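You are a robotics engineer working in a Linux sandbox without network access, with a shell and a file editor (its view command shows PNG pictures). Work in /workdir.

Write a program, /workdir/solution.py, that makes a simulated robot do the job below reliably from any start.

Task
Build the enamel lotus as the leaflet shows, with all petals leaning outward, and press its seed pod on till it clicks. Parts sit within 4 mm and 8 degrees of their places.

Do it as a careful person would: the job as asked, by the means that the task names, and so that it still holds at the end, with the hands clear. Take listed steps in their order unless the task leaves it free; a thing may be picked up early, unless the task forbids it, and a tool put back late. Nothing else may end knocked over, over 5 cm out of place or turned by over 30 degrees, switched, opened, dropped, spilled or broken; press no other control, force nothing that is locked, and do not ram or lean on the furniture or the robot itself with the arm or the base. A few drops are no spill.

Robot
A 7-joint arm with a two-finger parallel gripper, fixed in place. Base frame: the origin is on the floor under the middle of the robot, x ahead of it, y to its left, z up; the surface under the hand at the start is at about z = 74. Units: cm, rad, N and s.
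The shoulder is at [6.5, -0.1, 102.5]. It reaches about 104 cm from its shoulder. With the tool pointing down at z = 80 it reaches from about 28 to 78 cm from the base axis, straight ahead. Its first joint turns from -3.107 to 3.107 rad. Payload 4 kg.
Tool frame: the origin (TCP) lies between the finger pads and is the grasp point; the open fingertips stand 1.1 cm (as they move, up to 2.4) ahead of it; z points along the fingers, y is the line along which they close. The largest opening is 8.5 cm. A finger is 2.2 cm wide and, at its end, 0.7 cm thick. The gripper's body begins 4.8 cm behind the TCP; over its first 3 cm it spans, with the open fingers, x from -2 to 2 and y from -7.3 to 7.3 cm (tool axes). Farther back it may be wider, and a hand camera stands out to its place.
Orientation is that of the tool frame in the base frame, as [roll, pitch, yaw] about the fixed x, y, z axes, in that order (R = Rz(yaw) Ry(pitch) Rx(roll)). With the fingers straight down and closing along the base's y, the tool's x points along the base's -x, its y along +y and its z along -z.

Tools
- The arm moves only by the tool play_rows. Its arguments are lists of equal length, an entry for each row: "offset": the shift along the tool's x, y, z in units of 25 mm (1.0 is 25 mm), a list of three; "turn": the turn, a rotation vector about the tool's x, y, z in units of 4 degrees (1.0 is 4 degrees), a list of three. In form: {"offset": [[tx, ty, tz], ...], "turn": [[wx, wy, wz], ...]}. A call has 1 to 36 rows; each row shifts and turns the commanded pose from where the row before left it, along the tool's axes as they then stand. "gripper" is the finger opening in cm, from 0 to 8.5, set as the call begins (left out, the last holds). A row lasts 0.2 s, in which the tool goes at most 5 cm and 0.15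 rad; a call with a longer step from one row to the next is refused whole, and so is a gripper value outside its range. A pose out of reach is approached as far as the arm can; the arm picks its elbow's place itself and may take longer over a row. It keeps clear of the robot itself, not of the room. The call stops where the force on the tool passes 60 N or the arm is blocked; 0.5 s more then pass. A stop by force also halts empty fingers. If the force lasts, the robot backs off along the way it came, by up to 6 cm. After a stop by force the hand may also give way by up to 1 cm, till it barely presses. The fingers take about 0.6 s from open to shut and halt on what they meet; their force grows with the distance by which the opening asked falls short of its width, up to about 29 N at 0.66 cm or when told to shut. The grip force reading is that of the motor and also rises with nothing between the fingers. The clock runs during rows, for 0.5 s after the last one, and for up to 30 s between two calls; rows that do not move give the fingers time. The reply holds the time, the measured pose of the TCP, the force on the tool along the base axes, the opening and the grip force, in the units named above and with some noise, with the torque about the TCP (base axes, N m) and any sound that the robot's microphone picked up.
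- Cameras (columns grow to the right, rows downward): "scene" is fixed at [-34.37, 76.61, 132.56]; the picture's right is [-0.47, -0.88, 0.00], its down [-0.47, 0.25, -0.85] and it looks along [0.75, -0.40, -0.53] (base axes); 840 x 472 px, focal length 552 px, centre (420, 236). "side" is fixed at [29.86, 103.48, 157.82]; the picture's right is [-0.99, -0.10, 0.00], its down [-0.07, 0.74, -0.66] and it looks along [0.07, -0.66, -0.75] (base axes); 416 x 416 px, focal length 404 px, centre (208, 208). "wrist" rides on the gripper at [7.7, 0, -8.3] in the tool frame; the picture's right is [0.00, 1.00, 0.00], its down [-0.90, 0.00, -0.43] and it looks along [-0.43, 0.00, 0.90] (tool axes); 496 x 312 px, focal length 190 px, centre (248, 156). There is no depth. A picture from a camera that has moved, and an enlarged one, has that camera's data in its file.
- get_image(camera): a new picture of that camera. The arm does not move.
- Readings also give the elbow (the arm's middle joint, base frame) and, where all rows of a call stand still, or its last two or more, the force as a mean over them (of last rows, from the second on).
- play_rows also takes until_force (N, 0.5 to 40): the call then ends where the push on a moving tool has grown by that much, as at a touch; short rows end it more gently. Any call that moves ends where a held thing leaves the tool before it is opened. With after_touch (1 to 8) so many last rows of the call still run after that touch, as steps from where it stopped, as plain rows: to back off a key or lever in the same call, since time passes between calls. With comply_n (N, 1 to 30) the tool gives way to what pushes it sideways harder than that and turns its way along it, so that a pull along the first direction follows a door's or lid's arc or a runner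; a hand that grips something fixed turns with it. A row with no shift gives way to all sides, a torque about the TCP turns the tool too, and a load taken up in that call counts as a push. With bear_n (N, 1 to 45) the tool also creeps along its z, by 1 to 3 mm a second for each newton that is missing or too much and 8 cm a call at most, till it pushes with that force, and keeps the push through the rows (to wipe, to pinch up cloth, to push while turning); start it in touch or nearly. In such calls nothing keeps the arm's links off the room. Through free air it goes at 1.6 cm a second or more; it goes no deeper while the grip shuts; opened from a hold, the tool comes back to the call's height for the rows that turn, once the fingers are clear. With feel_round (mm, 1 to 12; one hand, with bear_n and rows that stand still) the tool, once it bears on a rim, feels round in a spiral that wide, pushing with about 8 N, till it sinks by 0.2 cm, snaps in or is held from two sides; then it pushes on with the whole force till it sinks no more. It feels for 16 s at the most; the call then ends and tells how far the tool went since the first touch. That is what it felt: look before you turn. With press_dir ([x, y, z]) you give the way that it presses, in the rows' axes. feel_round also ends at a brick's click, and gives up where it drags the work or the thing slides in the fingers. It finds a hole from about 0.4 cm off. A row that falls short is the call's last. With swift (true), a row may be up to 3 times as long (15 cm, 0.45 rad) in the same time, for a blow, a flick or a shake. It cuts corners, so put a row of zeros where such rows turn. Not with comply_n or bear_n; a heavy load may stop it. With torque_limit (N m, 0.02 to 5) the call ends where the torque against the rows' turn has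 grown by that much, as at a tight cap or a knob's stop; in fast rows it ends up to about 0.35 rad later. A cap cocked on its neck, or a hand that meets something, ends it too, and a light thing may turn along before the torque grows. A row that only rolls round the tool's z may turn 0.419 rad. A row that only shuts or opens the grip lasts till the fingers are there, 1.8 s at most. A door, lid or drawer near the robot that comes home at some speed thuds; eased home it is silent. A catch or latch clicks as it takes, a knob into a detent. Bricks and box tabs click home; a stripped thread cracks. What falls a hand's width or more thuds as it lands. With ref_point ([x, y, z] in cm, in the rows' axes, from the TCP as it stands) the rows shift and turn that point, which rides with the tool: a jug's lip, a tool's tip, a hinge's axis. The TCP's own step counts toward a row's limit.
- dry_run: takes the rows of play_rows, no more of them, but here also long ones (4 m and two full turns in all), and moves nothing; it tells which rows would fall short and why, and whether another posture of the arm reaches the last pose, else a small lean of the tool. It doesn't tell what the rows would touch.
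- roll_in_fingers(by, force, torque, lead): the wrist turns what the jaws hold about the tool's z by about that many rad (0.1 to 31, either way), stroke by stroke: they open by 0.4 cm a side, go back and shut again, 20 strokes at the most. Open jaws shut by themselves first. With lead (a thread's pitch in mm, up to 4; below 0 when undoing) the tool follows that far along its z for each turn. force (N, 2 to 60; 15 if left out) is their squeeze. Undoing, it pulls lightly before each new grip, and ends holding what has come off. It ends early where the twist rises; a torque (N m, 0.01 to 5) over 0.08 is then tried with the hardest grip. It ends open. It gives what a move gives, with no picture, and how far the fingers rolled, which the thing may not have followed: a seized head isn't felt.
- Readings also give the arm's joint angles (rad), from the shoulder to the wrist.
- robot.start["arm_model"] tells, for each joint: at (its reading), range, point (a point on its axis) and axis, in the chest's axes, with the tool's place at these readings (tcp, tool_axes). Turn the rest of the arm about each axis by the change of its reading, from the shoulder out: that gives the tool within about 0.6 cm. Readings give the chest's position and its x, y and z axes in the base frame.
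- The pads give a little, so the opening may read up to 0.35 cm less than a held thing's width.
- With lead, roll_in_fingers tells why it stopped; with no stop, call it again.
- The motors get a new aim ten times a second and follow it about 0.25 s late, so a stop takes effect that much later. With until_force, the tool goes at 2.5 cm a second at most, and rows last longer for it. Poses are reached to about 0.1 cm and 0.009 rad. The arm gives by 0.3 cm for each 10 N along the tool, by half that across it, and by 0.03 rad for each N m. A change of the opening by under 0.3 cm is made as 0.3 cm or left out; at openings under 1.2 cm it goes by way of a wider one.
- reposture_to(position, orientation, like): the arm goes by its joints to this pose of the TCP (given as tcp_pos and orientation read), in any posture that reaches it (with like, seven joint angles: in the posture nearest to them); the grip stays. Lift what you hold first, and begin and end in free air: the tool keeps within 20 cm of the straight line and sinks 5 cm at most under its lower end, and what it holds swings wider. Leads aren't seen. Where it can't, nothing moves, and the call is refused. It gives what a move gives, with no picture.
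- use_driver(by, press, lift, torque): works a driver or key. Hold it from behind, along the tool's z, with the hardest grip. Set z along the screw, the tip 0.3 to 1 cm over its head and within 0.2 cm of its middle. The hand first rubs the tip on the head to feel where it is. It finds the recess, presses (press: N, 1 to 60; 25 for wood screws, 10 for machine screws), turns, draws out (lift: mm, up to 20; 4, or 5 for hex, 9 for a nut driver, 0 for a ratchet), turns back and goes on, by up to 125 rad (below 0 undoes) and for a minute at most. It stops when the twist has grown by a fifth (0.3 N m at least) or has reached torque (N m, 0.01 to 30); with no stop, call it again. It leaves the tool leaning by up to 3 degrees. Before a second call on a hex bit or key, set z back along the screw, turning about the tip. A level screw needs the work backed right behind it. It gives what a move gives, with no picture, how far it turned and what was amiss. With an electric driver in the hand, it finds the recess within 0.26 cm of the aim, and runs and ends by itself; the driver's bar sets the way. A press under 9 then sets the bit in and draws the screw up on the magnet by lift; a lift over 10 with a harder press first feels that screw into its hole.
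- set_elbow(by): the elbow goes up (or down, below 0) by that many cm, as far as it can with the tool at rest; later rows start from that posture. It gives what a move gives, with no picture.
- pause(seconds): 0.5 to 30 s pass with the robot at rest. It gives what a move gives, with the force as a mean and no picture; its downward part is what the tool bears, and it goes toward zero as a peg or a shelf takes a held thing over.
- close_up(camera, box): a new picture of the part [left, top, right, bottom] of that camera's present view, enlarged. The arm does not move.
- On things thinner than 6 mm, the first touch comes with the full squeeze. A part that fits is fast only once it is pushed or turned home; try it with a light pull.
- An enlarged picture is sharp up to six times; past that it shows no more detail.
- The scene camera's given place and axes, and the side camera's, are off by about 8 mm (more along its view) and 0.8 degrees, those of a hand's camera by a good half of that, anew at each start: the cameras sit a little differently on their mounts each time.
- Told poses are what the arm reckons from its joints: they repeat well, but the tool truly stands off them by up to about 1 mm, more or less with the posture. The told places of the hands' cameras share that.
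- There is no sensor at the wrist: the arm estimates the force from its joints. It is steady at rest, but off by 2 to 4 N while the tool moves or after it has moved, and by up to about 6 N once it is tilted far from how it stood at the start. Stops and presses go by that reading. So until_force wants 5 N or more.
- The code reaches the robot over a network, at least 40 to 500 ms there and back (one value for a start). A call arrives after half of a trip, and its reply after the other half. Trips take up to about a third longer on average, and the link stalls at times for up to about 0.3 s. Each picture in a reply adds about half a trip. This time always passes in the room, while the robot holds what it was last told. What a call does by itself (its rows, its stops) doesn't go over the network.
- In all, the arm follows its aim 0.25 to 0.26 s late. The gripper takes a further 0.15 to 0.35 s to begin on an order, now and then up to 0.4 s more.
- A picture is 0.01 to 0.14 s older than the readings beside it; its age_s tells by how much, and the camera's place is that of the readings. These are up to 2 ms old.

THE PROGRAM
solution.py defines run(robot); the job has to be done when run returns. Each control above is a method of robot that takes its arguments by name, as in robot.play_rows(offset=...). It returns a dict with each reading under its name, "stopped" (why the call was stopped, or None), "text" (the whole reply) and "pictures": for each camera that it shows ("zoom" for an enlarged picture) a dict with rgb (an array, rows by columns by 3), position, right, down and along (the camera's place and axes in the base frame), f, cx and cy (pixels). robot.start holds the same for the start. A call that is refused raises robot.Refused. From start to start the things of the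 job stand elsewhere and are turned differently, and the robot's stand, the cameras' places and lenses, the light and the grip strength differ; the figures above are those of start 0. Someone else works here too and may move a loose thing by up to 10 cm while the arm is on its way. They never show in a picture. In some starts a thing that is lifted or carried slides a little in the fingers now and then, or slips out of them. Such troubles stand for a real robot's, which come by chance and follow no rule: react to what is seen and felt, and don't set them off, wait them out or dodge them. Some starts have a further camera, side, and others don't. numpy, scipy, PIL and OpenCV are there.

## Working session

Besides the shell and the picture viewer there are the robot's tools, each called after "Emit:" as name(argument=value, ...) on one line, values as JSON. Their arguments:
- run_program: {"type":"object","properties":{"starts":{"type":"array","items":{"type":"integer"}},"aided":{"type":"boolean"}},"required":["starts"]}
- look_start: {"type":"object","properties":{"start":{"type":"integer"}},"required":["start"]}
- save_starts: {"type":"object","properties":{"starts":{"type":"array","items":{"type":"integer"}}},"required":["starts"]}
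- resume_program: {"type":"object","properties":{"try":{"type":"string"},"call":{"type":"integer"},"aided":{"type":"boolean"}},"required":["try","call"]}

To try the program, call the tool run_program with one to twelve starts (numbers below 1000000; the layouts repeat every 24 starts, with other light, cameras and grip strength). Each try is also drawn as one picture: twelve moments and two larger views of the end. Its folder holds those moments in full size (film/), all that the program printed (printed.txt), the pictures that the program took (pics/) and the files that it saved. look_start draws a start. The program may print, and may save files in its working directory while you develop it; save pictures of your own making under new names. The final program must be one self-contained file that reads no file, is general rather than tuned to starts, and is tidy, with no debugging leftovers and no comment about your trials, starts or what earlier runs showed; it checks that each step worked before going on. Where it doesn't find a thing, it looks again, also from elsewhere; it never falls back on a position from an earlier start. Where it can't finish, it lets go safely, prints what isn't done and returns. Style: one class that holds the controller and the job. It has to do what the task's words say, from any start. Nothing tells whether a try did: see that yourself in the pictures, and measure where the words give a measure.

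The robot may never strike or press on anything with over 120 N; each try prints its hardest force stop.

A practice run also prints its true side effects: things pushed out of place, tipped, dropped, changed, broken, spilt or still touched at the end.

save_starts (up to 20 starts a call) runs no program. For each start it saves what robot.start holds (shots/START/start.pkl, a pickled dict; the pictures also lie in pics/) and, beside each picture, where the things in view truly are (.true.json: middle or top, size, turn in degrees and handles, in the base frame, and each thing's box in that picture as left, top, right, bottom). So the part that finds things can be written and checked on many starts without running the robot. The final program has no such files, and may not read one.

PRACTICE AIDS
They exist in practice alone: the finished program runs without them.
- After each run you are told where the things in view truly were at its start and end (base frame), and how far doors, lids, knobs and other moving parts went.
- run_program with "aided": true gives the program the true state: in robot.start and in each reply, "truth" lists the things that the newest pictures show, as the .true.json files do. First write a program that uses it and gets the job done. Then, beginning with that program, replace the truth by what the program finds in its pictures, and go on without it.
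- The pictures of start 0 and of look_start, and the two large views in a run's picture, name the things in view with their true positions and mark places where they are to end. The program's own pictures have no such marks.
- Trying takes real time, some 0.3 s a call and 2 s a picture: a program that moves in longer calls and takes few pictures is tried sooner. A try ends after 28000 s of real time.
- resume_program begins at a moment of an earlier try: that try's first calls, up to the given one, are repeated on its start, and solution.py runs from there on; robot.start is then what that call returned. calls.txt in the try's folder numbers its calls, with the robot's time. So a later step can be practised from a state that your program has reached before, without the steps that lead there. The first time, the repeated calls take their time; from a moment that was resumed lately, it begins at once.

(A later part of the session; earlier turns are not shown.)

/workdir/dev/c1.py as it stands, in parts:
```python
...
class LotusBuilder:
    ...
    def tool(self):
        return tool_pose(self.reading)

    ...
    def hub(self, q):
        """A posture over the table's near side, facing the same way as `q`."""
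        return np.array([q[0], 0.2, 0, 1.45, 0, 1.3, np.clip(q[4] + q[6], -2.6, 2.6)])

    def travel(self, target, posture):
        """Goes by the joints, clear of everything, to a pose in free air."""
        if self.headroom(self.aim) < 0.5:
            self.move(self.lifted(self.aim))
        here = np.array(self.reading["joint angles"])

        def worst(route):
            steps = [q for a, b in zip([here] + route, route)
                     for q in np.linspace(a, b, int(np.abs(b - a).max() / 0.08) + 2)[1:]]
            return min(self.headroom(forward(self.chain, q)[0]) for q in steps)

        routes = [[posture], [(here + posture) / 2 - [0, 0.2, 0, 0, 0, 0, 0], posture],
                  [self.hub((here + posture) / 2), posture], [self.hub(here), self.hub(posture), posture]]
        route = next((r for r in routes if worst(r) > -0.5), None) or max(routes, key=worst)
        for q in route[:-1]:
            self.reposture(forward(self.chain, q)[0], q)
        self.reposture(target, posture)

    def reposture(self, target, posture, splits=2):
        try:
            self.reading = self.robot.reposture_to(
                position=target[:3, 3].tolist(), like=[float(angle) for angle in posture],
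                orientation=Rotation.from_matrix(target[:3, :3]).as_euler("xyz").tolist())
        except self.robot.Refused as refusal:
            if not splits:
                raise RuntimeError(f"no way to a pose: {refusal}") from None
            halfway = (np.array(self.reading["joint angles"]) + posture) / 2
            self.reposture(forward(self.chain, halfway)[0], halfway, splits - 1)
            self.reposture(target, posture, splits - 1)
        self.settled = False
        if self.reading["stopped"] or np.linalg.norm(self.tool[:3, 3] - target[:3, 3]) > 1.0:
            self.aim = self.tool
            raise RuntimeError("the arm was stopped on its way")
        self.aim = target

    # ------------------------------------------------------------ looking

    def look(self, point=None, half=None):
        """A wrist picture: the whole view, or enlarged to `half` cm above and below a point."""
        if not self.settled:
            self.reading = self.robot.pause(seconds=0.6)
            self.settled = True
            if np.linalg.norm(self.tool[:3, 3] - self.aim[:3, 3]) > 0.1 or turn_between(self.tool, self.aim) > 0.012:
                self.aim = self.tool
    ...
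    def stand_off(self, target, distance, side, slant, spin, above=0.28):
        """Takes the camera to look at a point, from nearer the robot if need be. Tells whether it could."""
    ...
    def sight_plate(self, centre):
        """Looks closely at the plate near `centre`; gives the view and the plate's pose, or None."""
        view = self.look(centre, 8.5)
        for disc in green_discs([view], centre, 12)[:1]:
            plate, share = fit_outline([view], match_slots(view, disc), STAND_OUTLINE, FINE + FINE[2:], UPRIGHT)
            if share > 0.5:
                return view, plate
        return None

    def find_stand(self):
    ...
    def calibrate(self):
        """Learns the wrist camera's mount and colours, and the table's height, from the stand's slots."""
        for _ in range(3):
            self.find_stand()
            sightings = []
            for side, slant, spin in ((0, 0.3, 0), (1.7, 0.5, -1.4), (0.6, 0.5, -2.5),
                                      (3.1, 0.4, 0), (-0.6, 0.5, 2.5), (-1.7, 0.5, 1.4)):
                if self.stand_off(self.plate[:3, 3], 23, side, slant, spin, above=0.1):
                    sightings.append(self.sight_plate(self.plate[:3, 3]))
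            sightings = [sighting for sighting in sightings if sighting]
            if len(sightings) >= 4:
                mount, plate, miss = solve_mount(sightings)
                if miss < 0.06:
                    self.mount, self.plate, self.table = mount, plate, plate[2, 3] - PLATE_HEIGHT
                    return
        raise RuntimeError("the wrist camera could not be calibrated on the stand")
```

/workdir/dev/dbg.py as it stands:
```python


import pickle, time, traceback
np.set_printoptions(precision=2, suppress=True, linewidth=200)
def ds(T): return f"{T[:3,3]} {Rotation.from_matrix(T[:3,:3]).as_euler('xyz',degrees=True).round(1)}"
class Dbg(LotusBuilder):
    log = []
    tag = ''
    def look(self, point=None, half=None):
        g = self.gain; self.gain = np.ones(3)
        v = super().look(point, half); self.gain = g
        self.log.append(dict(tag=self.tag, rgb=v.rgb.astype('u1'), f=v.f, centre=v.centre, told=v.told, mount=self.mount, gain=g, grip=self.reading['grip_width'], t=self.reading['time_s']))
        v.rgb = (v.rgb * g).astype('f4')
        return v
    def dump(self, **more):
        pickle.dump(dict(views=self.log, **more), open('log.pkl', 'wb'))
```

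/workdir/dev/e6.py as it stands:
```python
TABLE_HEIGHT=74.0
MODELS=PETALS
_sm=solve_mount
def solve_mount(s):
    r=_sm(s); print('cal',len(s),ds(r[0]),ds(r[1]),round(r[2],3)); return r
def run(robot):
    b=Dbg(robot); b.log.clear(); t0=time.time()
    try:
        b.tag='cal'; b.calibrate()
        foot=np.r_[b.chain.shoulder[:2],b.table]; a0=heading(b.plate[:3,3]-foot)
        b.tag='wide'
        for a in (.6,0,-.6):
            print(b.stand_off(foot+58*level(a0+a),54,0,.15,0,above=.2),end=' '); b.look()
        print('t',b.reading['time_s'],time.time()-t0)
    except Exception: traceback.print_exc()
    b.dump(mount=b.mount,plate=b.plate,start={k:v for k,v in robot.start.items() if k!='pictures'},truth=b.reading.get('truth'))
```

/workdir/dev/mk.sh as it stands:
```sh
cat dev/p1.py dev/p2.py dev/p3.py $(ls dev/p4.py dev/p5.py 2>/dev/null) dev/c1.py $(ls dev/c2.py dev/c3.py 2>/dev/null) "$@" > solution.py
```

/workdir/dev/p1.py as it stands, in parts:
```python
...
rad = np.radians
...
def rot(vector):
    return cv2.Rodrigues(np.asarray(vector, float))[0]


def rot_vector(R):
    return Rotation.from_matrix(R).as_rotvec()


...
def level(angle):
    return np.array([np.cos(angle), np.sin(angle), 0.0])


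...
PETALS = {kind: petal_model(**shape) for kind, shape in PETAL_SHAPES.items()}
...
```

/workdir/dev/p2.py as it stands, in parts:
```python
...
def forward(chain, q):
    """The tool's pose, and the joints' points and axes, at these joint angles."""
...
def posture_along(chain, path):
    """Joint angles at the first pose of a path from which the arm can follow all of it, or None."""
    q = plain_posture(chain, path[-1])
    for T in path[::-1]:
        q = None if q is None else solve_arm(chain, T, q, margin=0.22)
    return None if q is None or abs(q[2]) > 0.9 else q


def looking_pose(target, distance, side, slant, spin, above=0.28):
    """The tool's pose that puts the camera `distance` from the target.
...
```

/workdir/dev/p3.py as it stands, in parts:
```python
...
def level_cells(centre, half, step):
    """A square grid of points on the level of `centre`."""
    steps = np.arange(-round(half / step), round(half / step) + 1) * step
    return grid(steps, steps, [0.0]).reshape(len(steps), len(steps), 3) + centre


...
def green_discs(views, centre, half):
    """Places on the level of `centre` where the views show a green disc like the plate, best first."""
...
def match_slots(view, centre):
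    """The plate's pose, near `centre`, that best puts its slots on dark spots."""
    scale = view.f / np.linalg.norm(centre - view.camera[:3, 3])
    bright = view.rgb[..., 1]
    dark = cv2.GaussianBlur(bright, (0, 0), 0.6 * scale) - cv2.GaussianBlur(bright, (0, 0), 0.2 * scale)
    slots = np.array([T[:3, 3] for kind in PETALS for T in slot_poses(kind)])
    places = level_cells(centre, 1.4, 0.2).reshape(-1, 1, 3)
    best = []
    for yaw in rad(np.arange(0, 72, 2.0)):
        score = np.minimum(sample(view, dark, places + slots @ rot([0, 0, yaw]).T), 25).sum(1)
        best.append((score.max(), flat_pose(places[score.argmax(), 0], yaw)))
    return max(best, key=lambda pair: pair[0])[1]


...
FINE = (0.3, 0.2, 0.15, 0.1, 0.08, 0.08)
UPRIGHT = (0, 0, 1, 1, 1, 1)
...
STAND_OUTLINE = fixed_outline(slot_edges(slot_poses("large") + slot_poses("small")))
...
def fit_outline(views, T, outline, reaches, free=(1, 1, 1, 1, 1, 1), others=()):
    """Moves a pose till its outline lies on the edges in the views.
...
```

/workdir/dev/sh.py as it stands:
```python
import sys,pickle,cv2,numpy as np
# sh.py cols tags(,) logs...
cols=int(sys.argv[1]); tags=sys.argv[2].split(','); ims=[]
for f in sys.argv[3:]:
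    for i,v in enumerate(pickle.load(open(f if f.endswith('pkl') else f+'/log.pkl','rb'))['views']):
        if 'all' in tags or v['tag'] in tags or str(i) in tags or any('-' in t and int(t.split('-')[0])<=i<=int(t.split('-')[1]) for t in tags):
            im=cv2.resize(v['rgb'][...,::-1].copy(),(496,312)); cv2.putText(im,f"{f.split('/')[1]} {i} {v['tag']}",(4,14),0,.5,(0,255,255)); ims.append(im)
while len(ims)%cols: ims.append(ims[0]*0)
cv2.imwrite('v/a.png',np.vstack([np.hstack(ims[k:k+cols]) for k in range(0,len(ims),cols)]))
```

View /workdir/v/a.png

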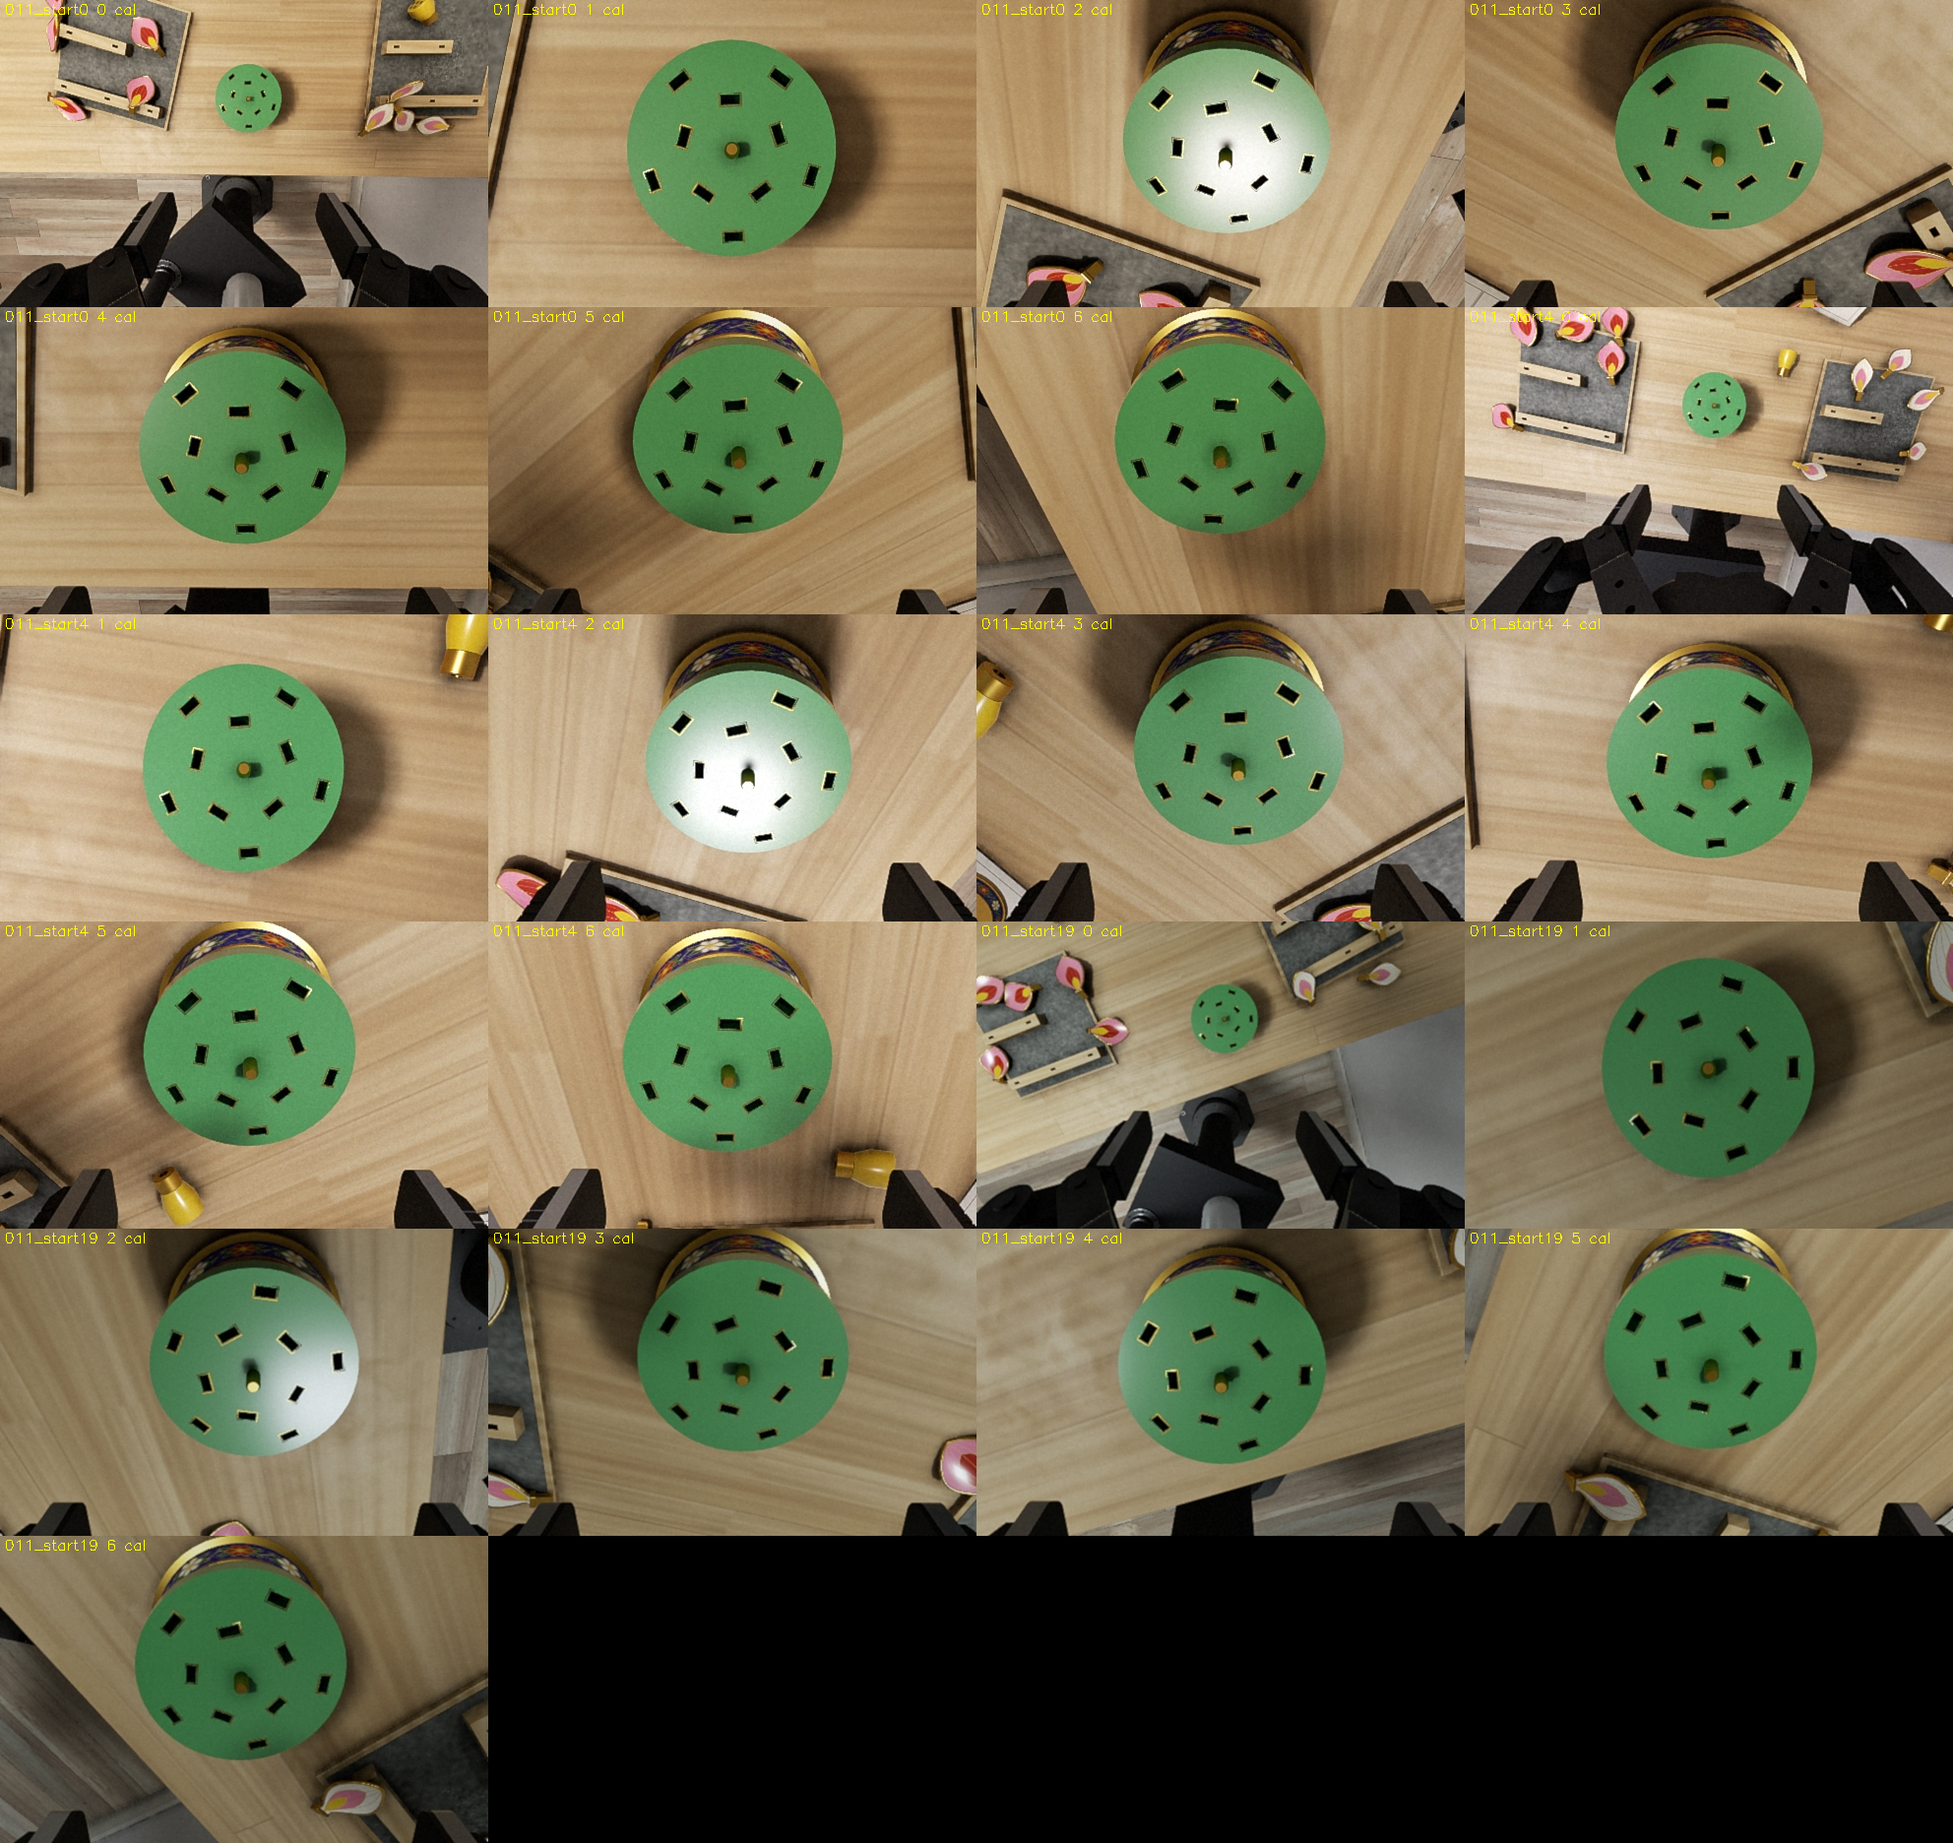

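View /workdir/v/b.png

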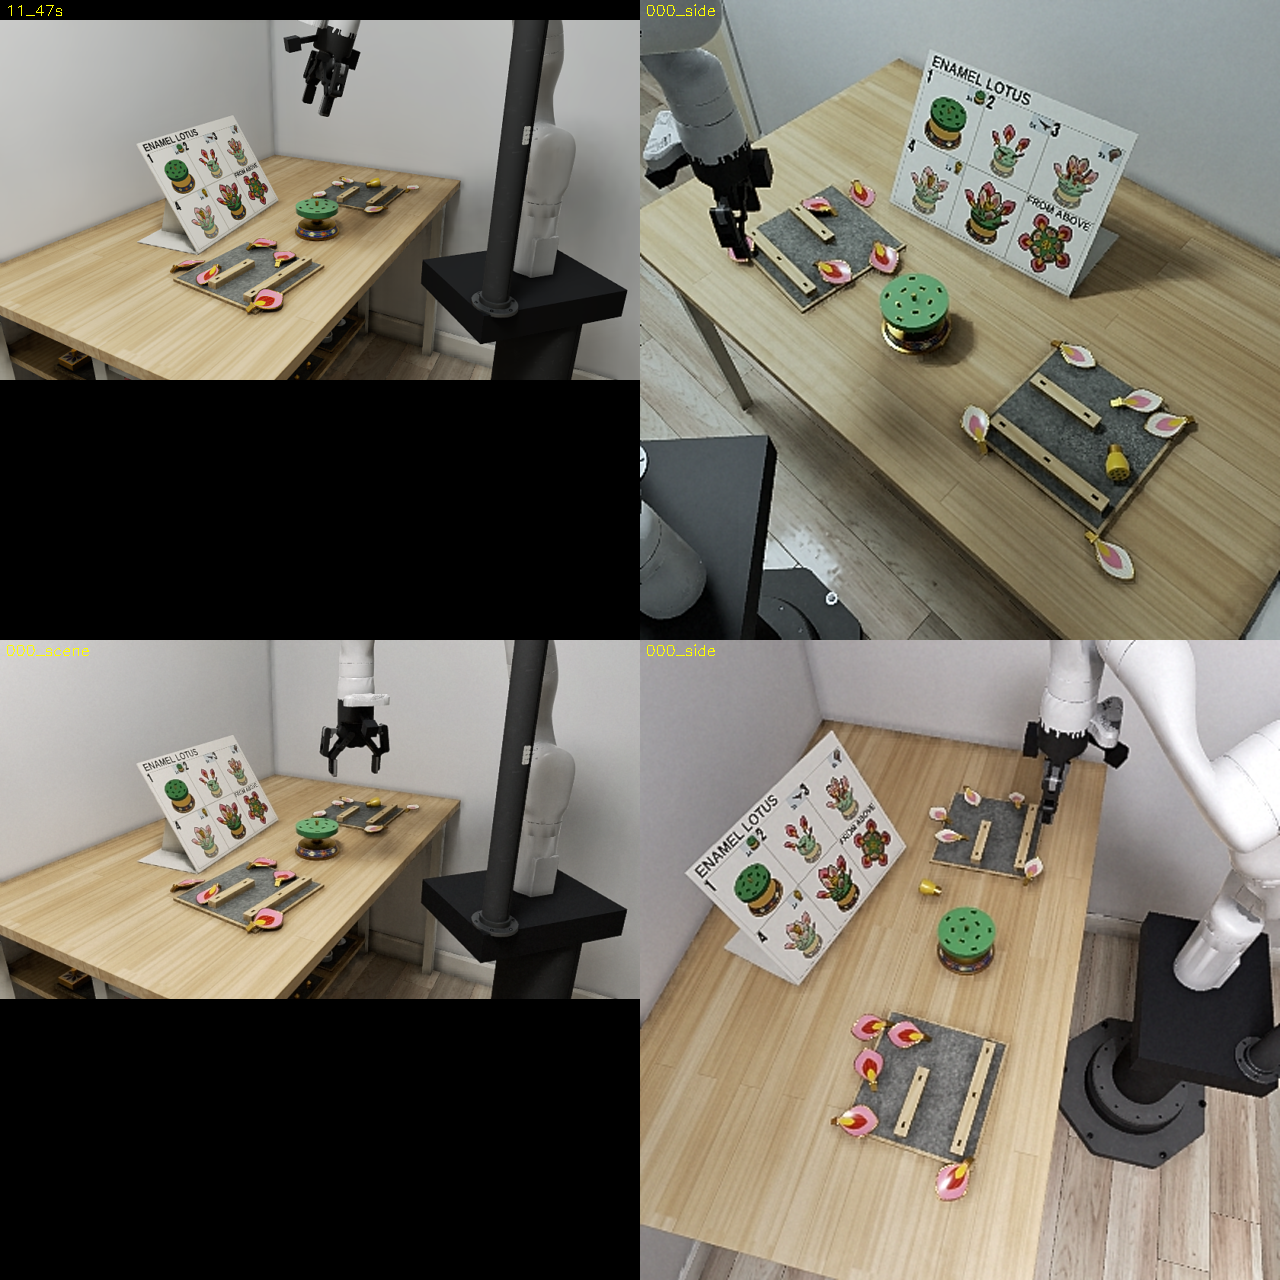

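```bash
cd /workdir; python3 - <<'P'
s=open('dev/c1.py').read()
s=s.replace('''        view = self.look(centre, 8.5)
        for disc in green_discs([view], centre, 12)[:1]:
            plate, share = fit_outline([view], match_slots(view, disc), STAND_OUTLINE, FINE + FINE[2:], UPRIGHT)
            if share > 0.5:
                return view, plate
        return None
''','''        view = self.look(centre, 10)
        plate, share = fit_outline([view], match_slots(view, centre), STAND_OUTLINE, FINE + FINE[2:], UPRIGHT)
        return (view, plate) if share > 0.5 else None
''')
s=s.replace('''((0, 0.3, 0), (1.7, 0.5, -1.4), (0.6, 0.5, -2.5),
                                      (3.1, 0.4, 0), (-0.6, 0.5, 2.5), (-1.7, 0.5, 1.4))''','''((0, 0.3, 0), (-1.2, 0.1, -1.3), (0.6, 0.45, -2.5),
                                      (3.1, 0.4, 0), (-0.6, 0.45, 2.5), (1.2, 0.1, 1.3))''').replace("spin, above=0.1)","spin, above=0.05)")
open('dev/c1.py','w').write(s)
s=open('dev/p3.py').read()
s=s.replace("level_cells(centre, 1.4, 0.2)","level_cells(centre, 2.4, 0.2)")
open('dev/p3.py','w').write(s)
P
cat > dev/e7.py <<'E'
TABLE_HEIGHT=74.0
MODELS=PETALS
def run(robot):
    b=Dbg(robot); b.log.clear()
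    def dry(T):
        S=b.aim; n=8; turn=rot_vector(S[:3,:3].T@T[:3,:3]); sh=T[:3,3]-S[:3,3]
        r=robot.dry_run(offset=[((S[:3,:3]@rot(turn*k/n)).T@sh/n/2.5).tolist() for k in range(n)],turn=[(turn/n/rad(4)).tolist()]*n)
        return r
    q=np.array([.8,.2,0,1.45,0,1.3,0]); b.travel(forward(b.chain,q)[0],q)
    for q in ([1.5,.2,0,1.45,0,1.3,0],[1.5,0.1,0,1.2,0,1.5,0],[1.9,.2,0,1.45,0,1.3,0],[1.5,-.2,0,1.6,0,1.3,0],[1.2,.4,0,2.4,0,-.3,0],[1.9,.8,0,1.2,0,1.1,0],[.8,-.4,0,2.4,0,1.1,0]):
        T=forward(b.chain,np.array(q))[0]; r=dry(T); print(q,T[:3,3],r['text'][:500])
    print(list(r.keys()))
    foot=np.r_[b.chain.shoulder[:2],74]; T=looking_pose(foot+58*level(1.49),54,1.49+np.pi,.15,1.49+np.pi,.2); print(ds(T),posture_along(b.chain,[T]),dry(T)['text'])
    q=np.array([1.4,.6,0,1.3,0,-1.9,0]); b.travel(forward(b.chain,np.array([1.4,.6,0,1.3,0,1.2,0]))[0],np.array([1.4,.6,0,1.3,0,1.2,0])); q=np.array([1.,.9,0,.6,0,2.,0]); q=np.array([.9,.3,0,1.0,0,2.,3.]); b.travel(forward(b.chain,q)[0],q);b.look()
    q=np.array([.9,.9,0,.9,0,2.,0]); b.reposture(forward(b.chain,q)[0],q); b.look(); b.dump()
E
sh dev/mk.sh dev/dbg.py dev/e7.py
```

```text
(no output)
```

Emit:
run_program(starts=[13], aided=true)

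```text
start 13: the program ran to its end; ended at 30 s after 16 calls; force stops 0; side effects: none; picture: runs/012_start13/film.png
truly, at the start (base frame, cm): lotus stand middle [39.6, 41.1, 78.5], turned -104.0 degrees; large petal middle [6.6, 61.3, 75.1], turned -46.0 degrees; large petal middle [24.2, 53.8, 75.2], turned -32.0 degrees; large petal middle [20.7, 70.7, 75.3], turned 165.0 degrees; large petal middle [33.4, 57.3, 75.1], turned -68.0 degrees; large petal middle [28.4, 75.4, 74.4], turned -85.0 degrees; small petal middle [65.5, 33.4, 75.3], turned -47.0 degrees; small petal middle [74.1, 23.6, 75.4], turned 2.0 degrees; small petal middle [65.4, 0.5, 74.5], turned -52.0 degrees; small petal middle [48.7, 20.3, 75.3], turned 94.0 degrees; small petal middle [78.5, 19.5, 75.3], turned -176.0 degrees; seed pod middle [68.7, 13.3, 76.4], turned 147.0 degrees; large petal board middle [21.1, 61.9, 75.2], turned -51.0 degrees
truly, at the end (base frame, cm): lotus stand middle [39.6, 41.1, 78.5], turned -104.0 degrees; large petal middle [6.6, 61.3, 75.1], turned -46.0 degrees; large petal middle [24.2, 53.8, 75.2], turned -32.0 degrees; large petal middle [20.7, 70.7, 75.3], turned 165.0 degrees; large petal middle [33.4, 57.3, 75.1], turned -68.0 degrees; large petal middle [28.4, 75.4, 74.4], turned -85.0 degrees; small petal middle [65.5, 33.4, 75.3], turned -47.0 degrees; small petal middle [74.1, 23.6, 75.4], turned 2.0 degrees; small petal middle [65.4, 0.5, 74.5], turned -52.0 degrees; small petal middle [48.7, 20.3, 75.3], turned 94.0 degrees; small petal middle [78.5, 19.5, 75.3], turned -176.0 degrees; seed pod middle [68.7, 13.3, 76.4], turned 147.0 degrees; large petal board middle [21.1, 61.9, 75.2], turned -51.0 degrees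; small petal board middle [64.6, 20.0, 75.2], turned -45.0 degrees; lotus leaflet middle [56.8, 66.8, 87.3], turned -39.0 degrees
[1.5, 0.2, 0, 1.45, 0, 1.3, 0] [  9.09  45.5  110.85] every row is in reach
[1.5, 0.1, 0, 1.2, 0, 1.5, 0] [  9.04  44.77 123.6 ] every row is in reach
[1.9, 0.2, 0, 1.45, 0, 1.3, 0] [ -8.87  43.11 110.85] every row is in reach
[1.5, -0.2, 0, 1.6, 0, 1.3, 0] [  8.4   35.78 121.09] every row is in reach
[1.2, 0.4, 0, 2.4, 0, -0.3, 0] [22.34 42.41 86.84] every row is in reach
[1.9, 0.8, 0, 1.2, 0, 1.1, 0] [-13.54  56.8   87.8 ] every row is in reach
[0.8, -0.4, 0, 2.4, 0, 1.1, 0] [15.3   9.78 97.24] every row is in reach
['stopped', 'text', 'every row is in reach', 'truth', 'pictures']
[  9.72  45.9  116.79] [-180.   -22.6   85.4] [ 1.49  0.06  0.    1.48 -0.    1.2   0.  ] every row is in reach
```

```bash
cd /workdir; python3 dev/sh.py 2 all runs/012_start13; python3 -c "
import pickle
for i in (0,4,13,17): print(pickle.load(open(f'shots/{i}/start.pkl','rb'))['pictures']['scene']['position'])"
```

```text
[-34.37  76.61 132.56]
[  2.53 117.73 142.25]
[-79.44  74.03 127.79]
[-15.47  73.53 116.47]
```

View /workdir/v/a.png

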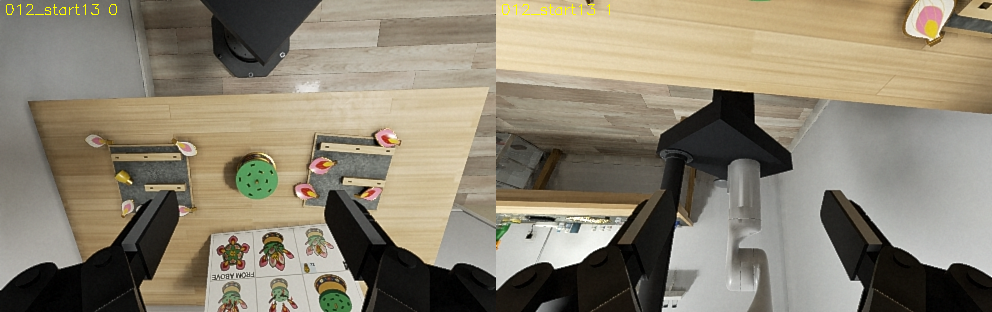

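```bash
cd /workdir; cat > dev/e7.py <<'E'
TABLE_HEIGHT=74.0
MODELS=PETALS
def run(robot):
    b=Dbg(robot); b.log.clear()
    def go(T,q):
        kw={} if q is None else dict(like=[float(a) for a in q])
        try:
            r=robot.reposture_to(position=T[:3,3].tolist(),orientation=Rotation.from_matrix(T[:3,:3]).as_euler('xyz').tolist(),**kw); return np.array(r['joint angles'])
        except robot.Refused as e: return str(e)
    foot=np.r_[b.chain.shoulder[:2],74]; q0=np.array([1.2,.2,0,1.45,0,1.3,0.3])
    for az,dist,r in ((1.49,54,58),(1.486,54,58),(1.3,54,58),(1.6,54,58),(1.49,48,58),(1.49,54,64),(1.8,54,58)):
        go(forward(b.chain,q0)[0],q0)
        T=looking_pose(foot+r*level(az),dist,az+np.pi,.15,az+np.pi,.2); q=posture_along(b.chain,[T]); print(az,dist,r,q,go(T,q),go(T,None))
E
sh dev/mk.sh dev/dbg.py dev/e7.py; cat runs/011_start13/calls.txt | head -3; ls runs/011_start13
```

```text
1 6.3 s reposture_to
2 7.5 s pause
3 7.5 s get_image
calls.txt
film
film.png
log.pkl
pics
printed.txt
solution.py
```

Emit:
run_program(starts=[13], aided=true)

```text
start 13: the program ran to its end; ended at 35 s after 21 calls; force stops 0; side effects: none; picture: runs/013_start13/film.png
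truly, at the start (base frame, cm): lotus stand middle [39.6, 41.1, 78.5], turned -104.0 degrees; large petal middle [6.6, 61.3, 75.1], turned -46.0 degrees; large petal middle [24.2, 53.8, 75.2], turned -32.0 degrees; large petal middle [20.7, 70.7, 75.3], turned 165.0 degrees; large petal middle [33.4, 57.3, 75.1], turned -68.0 degrees; large petal middle [28.4, 75.4, 74.4], turned -85.0 degrees; small petal middle [65.5, 33.4, 75.3], turned -47.0 degrees; small petal middle [74.1, 23.6, 75.4], turned 2.0 degrees; small petal middle [65.4, 0.5, 74.5], turned -52.0 degrees; small petal middle [48.7, 20.3, 75.3], turned 94.0 degrees; small petal middle [78.5, 19.5, 75.3], turned -176.0 degrees; seed pod middle [68.7, 13.3, 76.4], turned 147.0 degrees; large petal board middle [21.1, 61.9, 75.2], turned -51.0 degrees
truly, at the end (base frame, cm): lotus stand middle [39.6, 41.1, 78.5], turned -104.0 degrees; large petal middle [6.6, 61.3, 75.1], turned -46.0 degrees; large petal middle [24.2, 53.8, 75.2], turned -32.0 degrees; large petal middle [20.7, 70.7, 75.3], turned 165.0 degrees; large petal middle [33.4, 57.3, 75.1], turned -68.0 degrees; large petal middle [28.4, 75.4, 74.4], turned -85.0 degrees; small petal middle [65.5, 33.4, 75.3], turned -47.0 degrees; small petal middle [74.1, 23.6, 75.4], turned 2.0 degrees; small petal middle [65.4, 0.5, 74.5], turned -52.0 degrees; small petal middle [48.7, 20.3, 75.3], turned 94.0 degrees; small petal middle [78.5, 19.5, 75.3], turned -176.0 degrees; seed pod middle [68.7, 13.3, 76.4], turned 147.0 degrees
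1.49 54 58 [ 1.49  0.06  0.    1.48 -0.    1.2   0.  ] it found no way there; nothing moved [ 0.95  0.1  -0.61  1.46  0.09  1.21 -0.07]
1.486 54 58 [ 1.48  0.06  0.    1.48 -0.    1.2   0.  ] it found no way there; nothing moved [ 1.04  0.09 -0.49  1.46  0.06  1.21 -0.04]
1.3 54 58 [ 1.3   0.06  0.    1.48 -0.    1.2   0.  ] [ 1.25  0.07 -0.05  1.47  0.01  1.21 -0.  ] [ 1.25  0.07 -0.05  1.47  0.    1.21 -0.  ]
1.6 54 58 [ 1.6   0.06  0.    1.48 -0.    1.2   0.  ] it found no way there; nothing moved [ 1.05  0.1  -0.61  1.46  0.08  1.21 -0.06]
1.49 48 58 [ 1.49  0.09  0.    1.63 -0.    1.02  0.  ] [ 1.35  0.1  -0.15  1.63  0.02  1.02 -0.01] [ 1.35  0.1  -0.15  1.63  0.01  1.02 -0.01]
1.49 54 64 [ 1.49  0.21  0.    1.31 -0.    1.23  0.  ] [ 1.48  0.21 -0.02  1.3   0.01  1.24 -0.  ] [ 1.48  0.21 -0.02  1.3   0.    1.24 -0.  ]
1.8 54 58 [ 1.8   0.06  0.    1.48 -0.    1.2   0.  ] it found no way there; nothing moved [ 0.86  0.19 -1.14  1.45  0.24  1.23 -0.19]
```

```bash
cd /workdir; python3 - <<'P'
s=open('dev/c1.py').read()
old=s[s.index("    def reposture("):s.index("    # ------------------------------------------------------------ looking")]
new='''    def reposture(self, target, posture, splits=2):
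        """One move by the joints. If refused it is halved, and at last left to the arm's own choice."""
        like = {"like": [float(angle) for angle in posture]} if splits >= 0 else {}
        try:
            self.reading = self.robot.reposture_to(
                position=target[:3, 3].tolist(),
                orientation=Rotation.from_matrix(target[:3, :3]).as_euler("xyz").tolist(), **like)
        except self.robot.Refused as refusal:
            if splits < 0:
                raise RuntimeError(f"no way to a pose: {refusal}") from None
            if splits > 0:
                halfway = (np.array(self.reading["joint angles"]) + posture) / 2
                self.reposture(forward(self.chain, halfway)[0], halfway, splits - 1)
            self.reposture(target, posture, splits - 1)
        self.settled = False
        if self.reading["stopped"] or np.linalg.norm(self.tool[:3, 3] - target[:3, 3]) > 1.0:
            self.aim = self.tool
            raise RuntimeError("the arm was stopped on its way")
        self.aim = target

'''
s=s.replace(old,new).replace("np.array([q[0], 0.2, 0, 1.45, 0, 1.3,","np.array([q[0], 0.25, 0, 1.4, 0, 1.3,")
open('dev/c1.py','w').write(s)
s=open('dev/e6.py').read()
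s=s.replace("foot+58*level(a0+a),54,0,.15,0,above=.2","foot+68*level(a0+a),54,0,.22,0,above=.2").replace("(.6,0,-.6)","(.55,0,-.55)")
s=s.replace("        print('t'","""        b.tag='leaf'; b.stand_off(foot+85*level(a0),60,0,.6,0,above=.1); b.look()
        print('t'""")
open('dev/e6.py','w').write(s)
P
sh dev/mk.sh dev/dbg.py dev/e6.py
```

```text
(no output)
```

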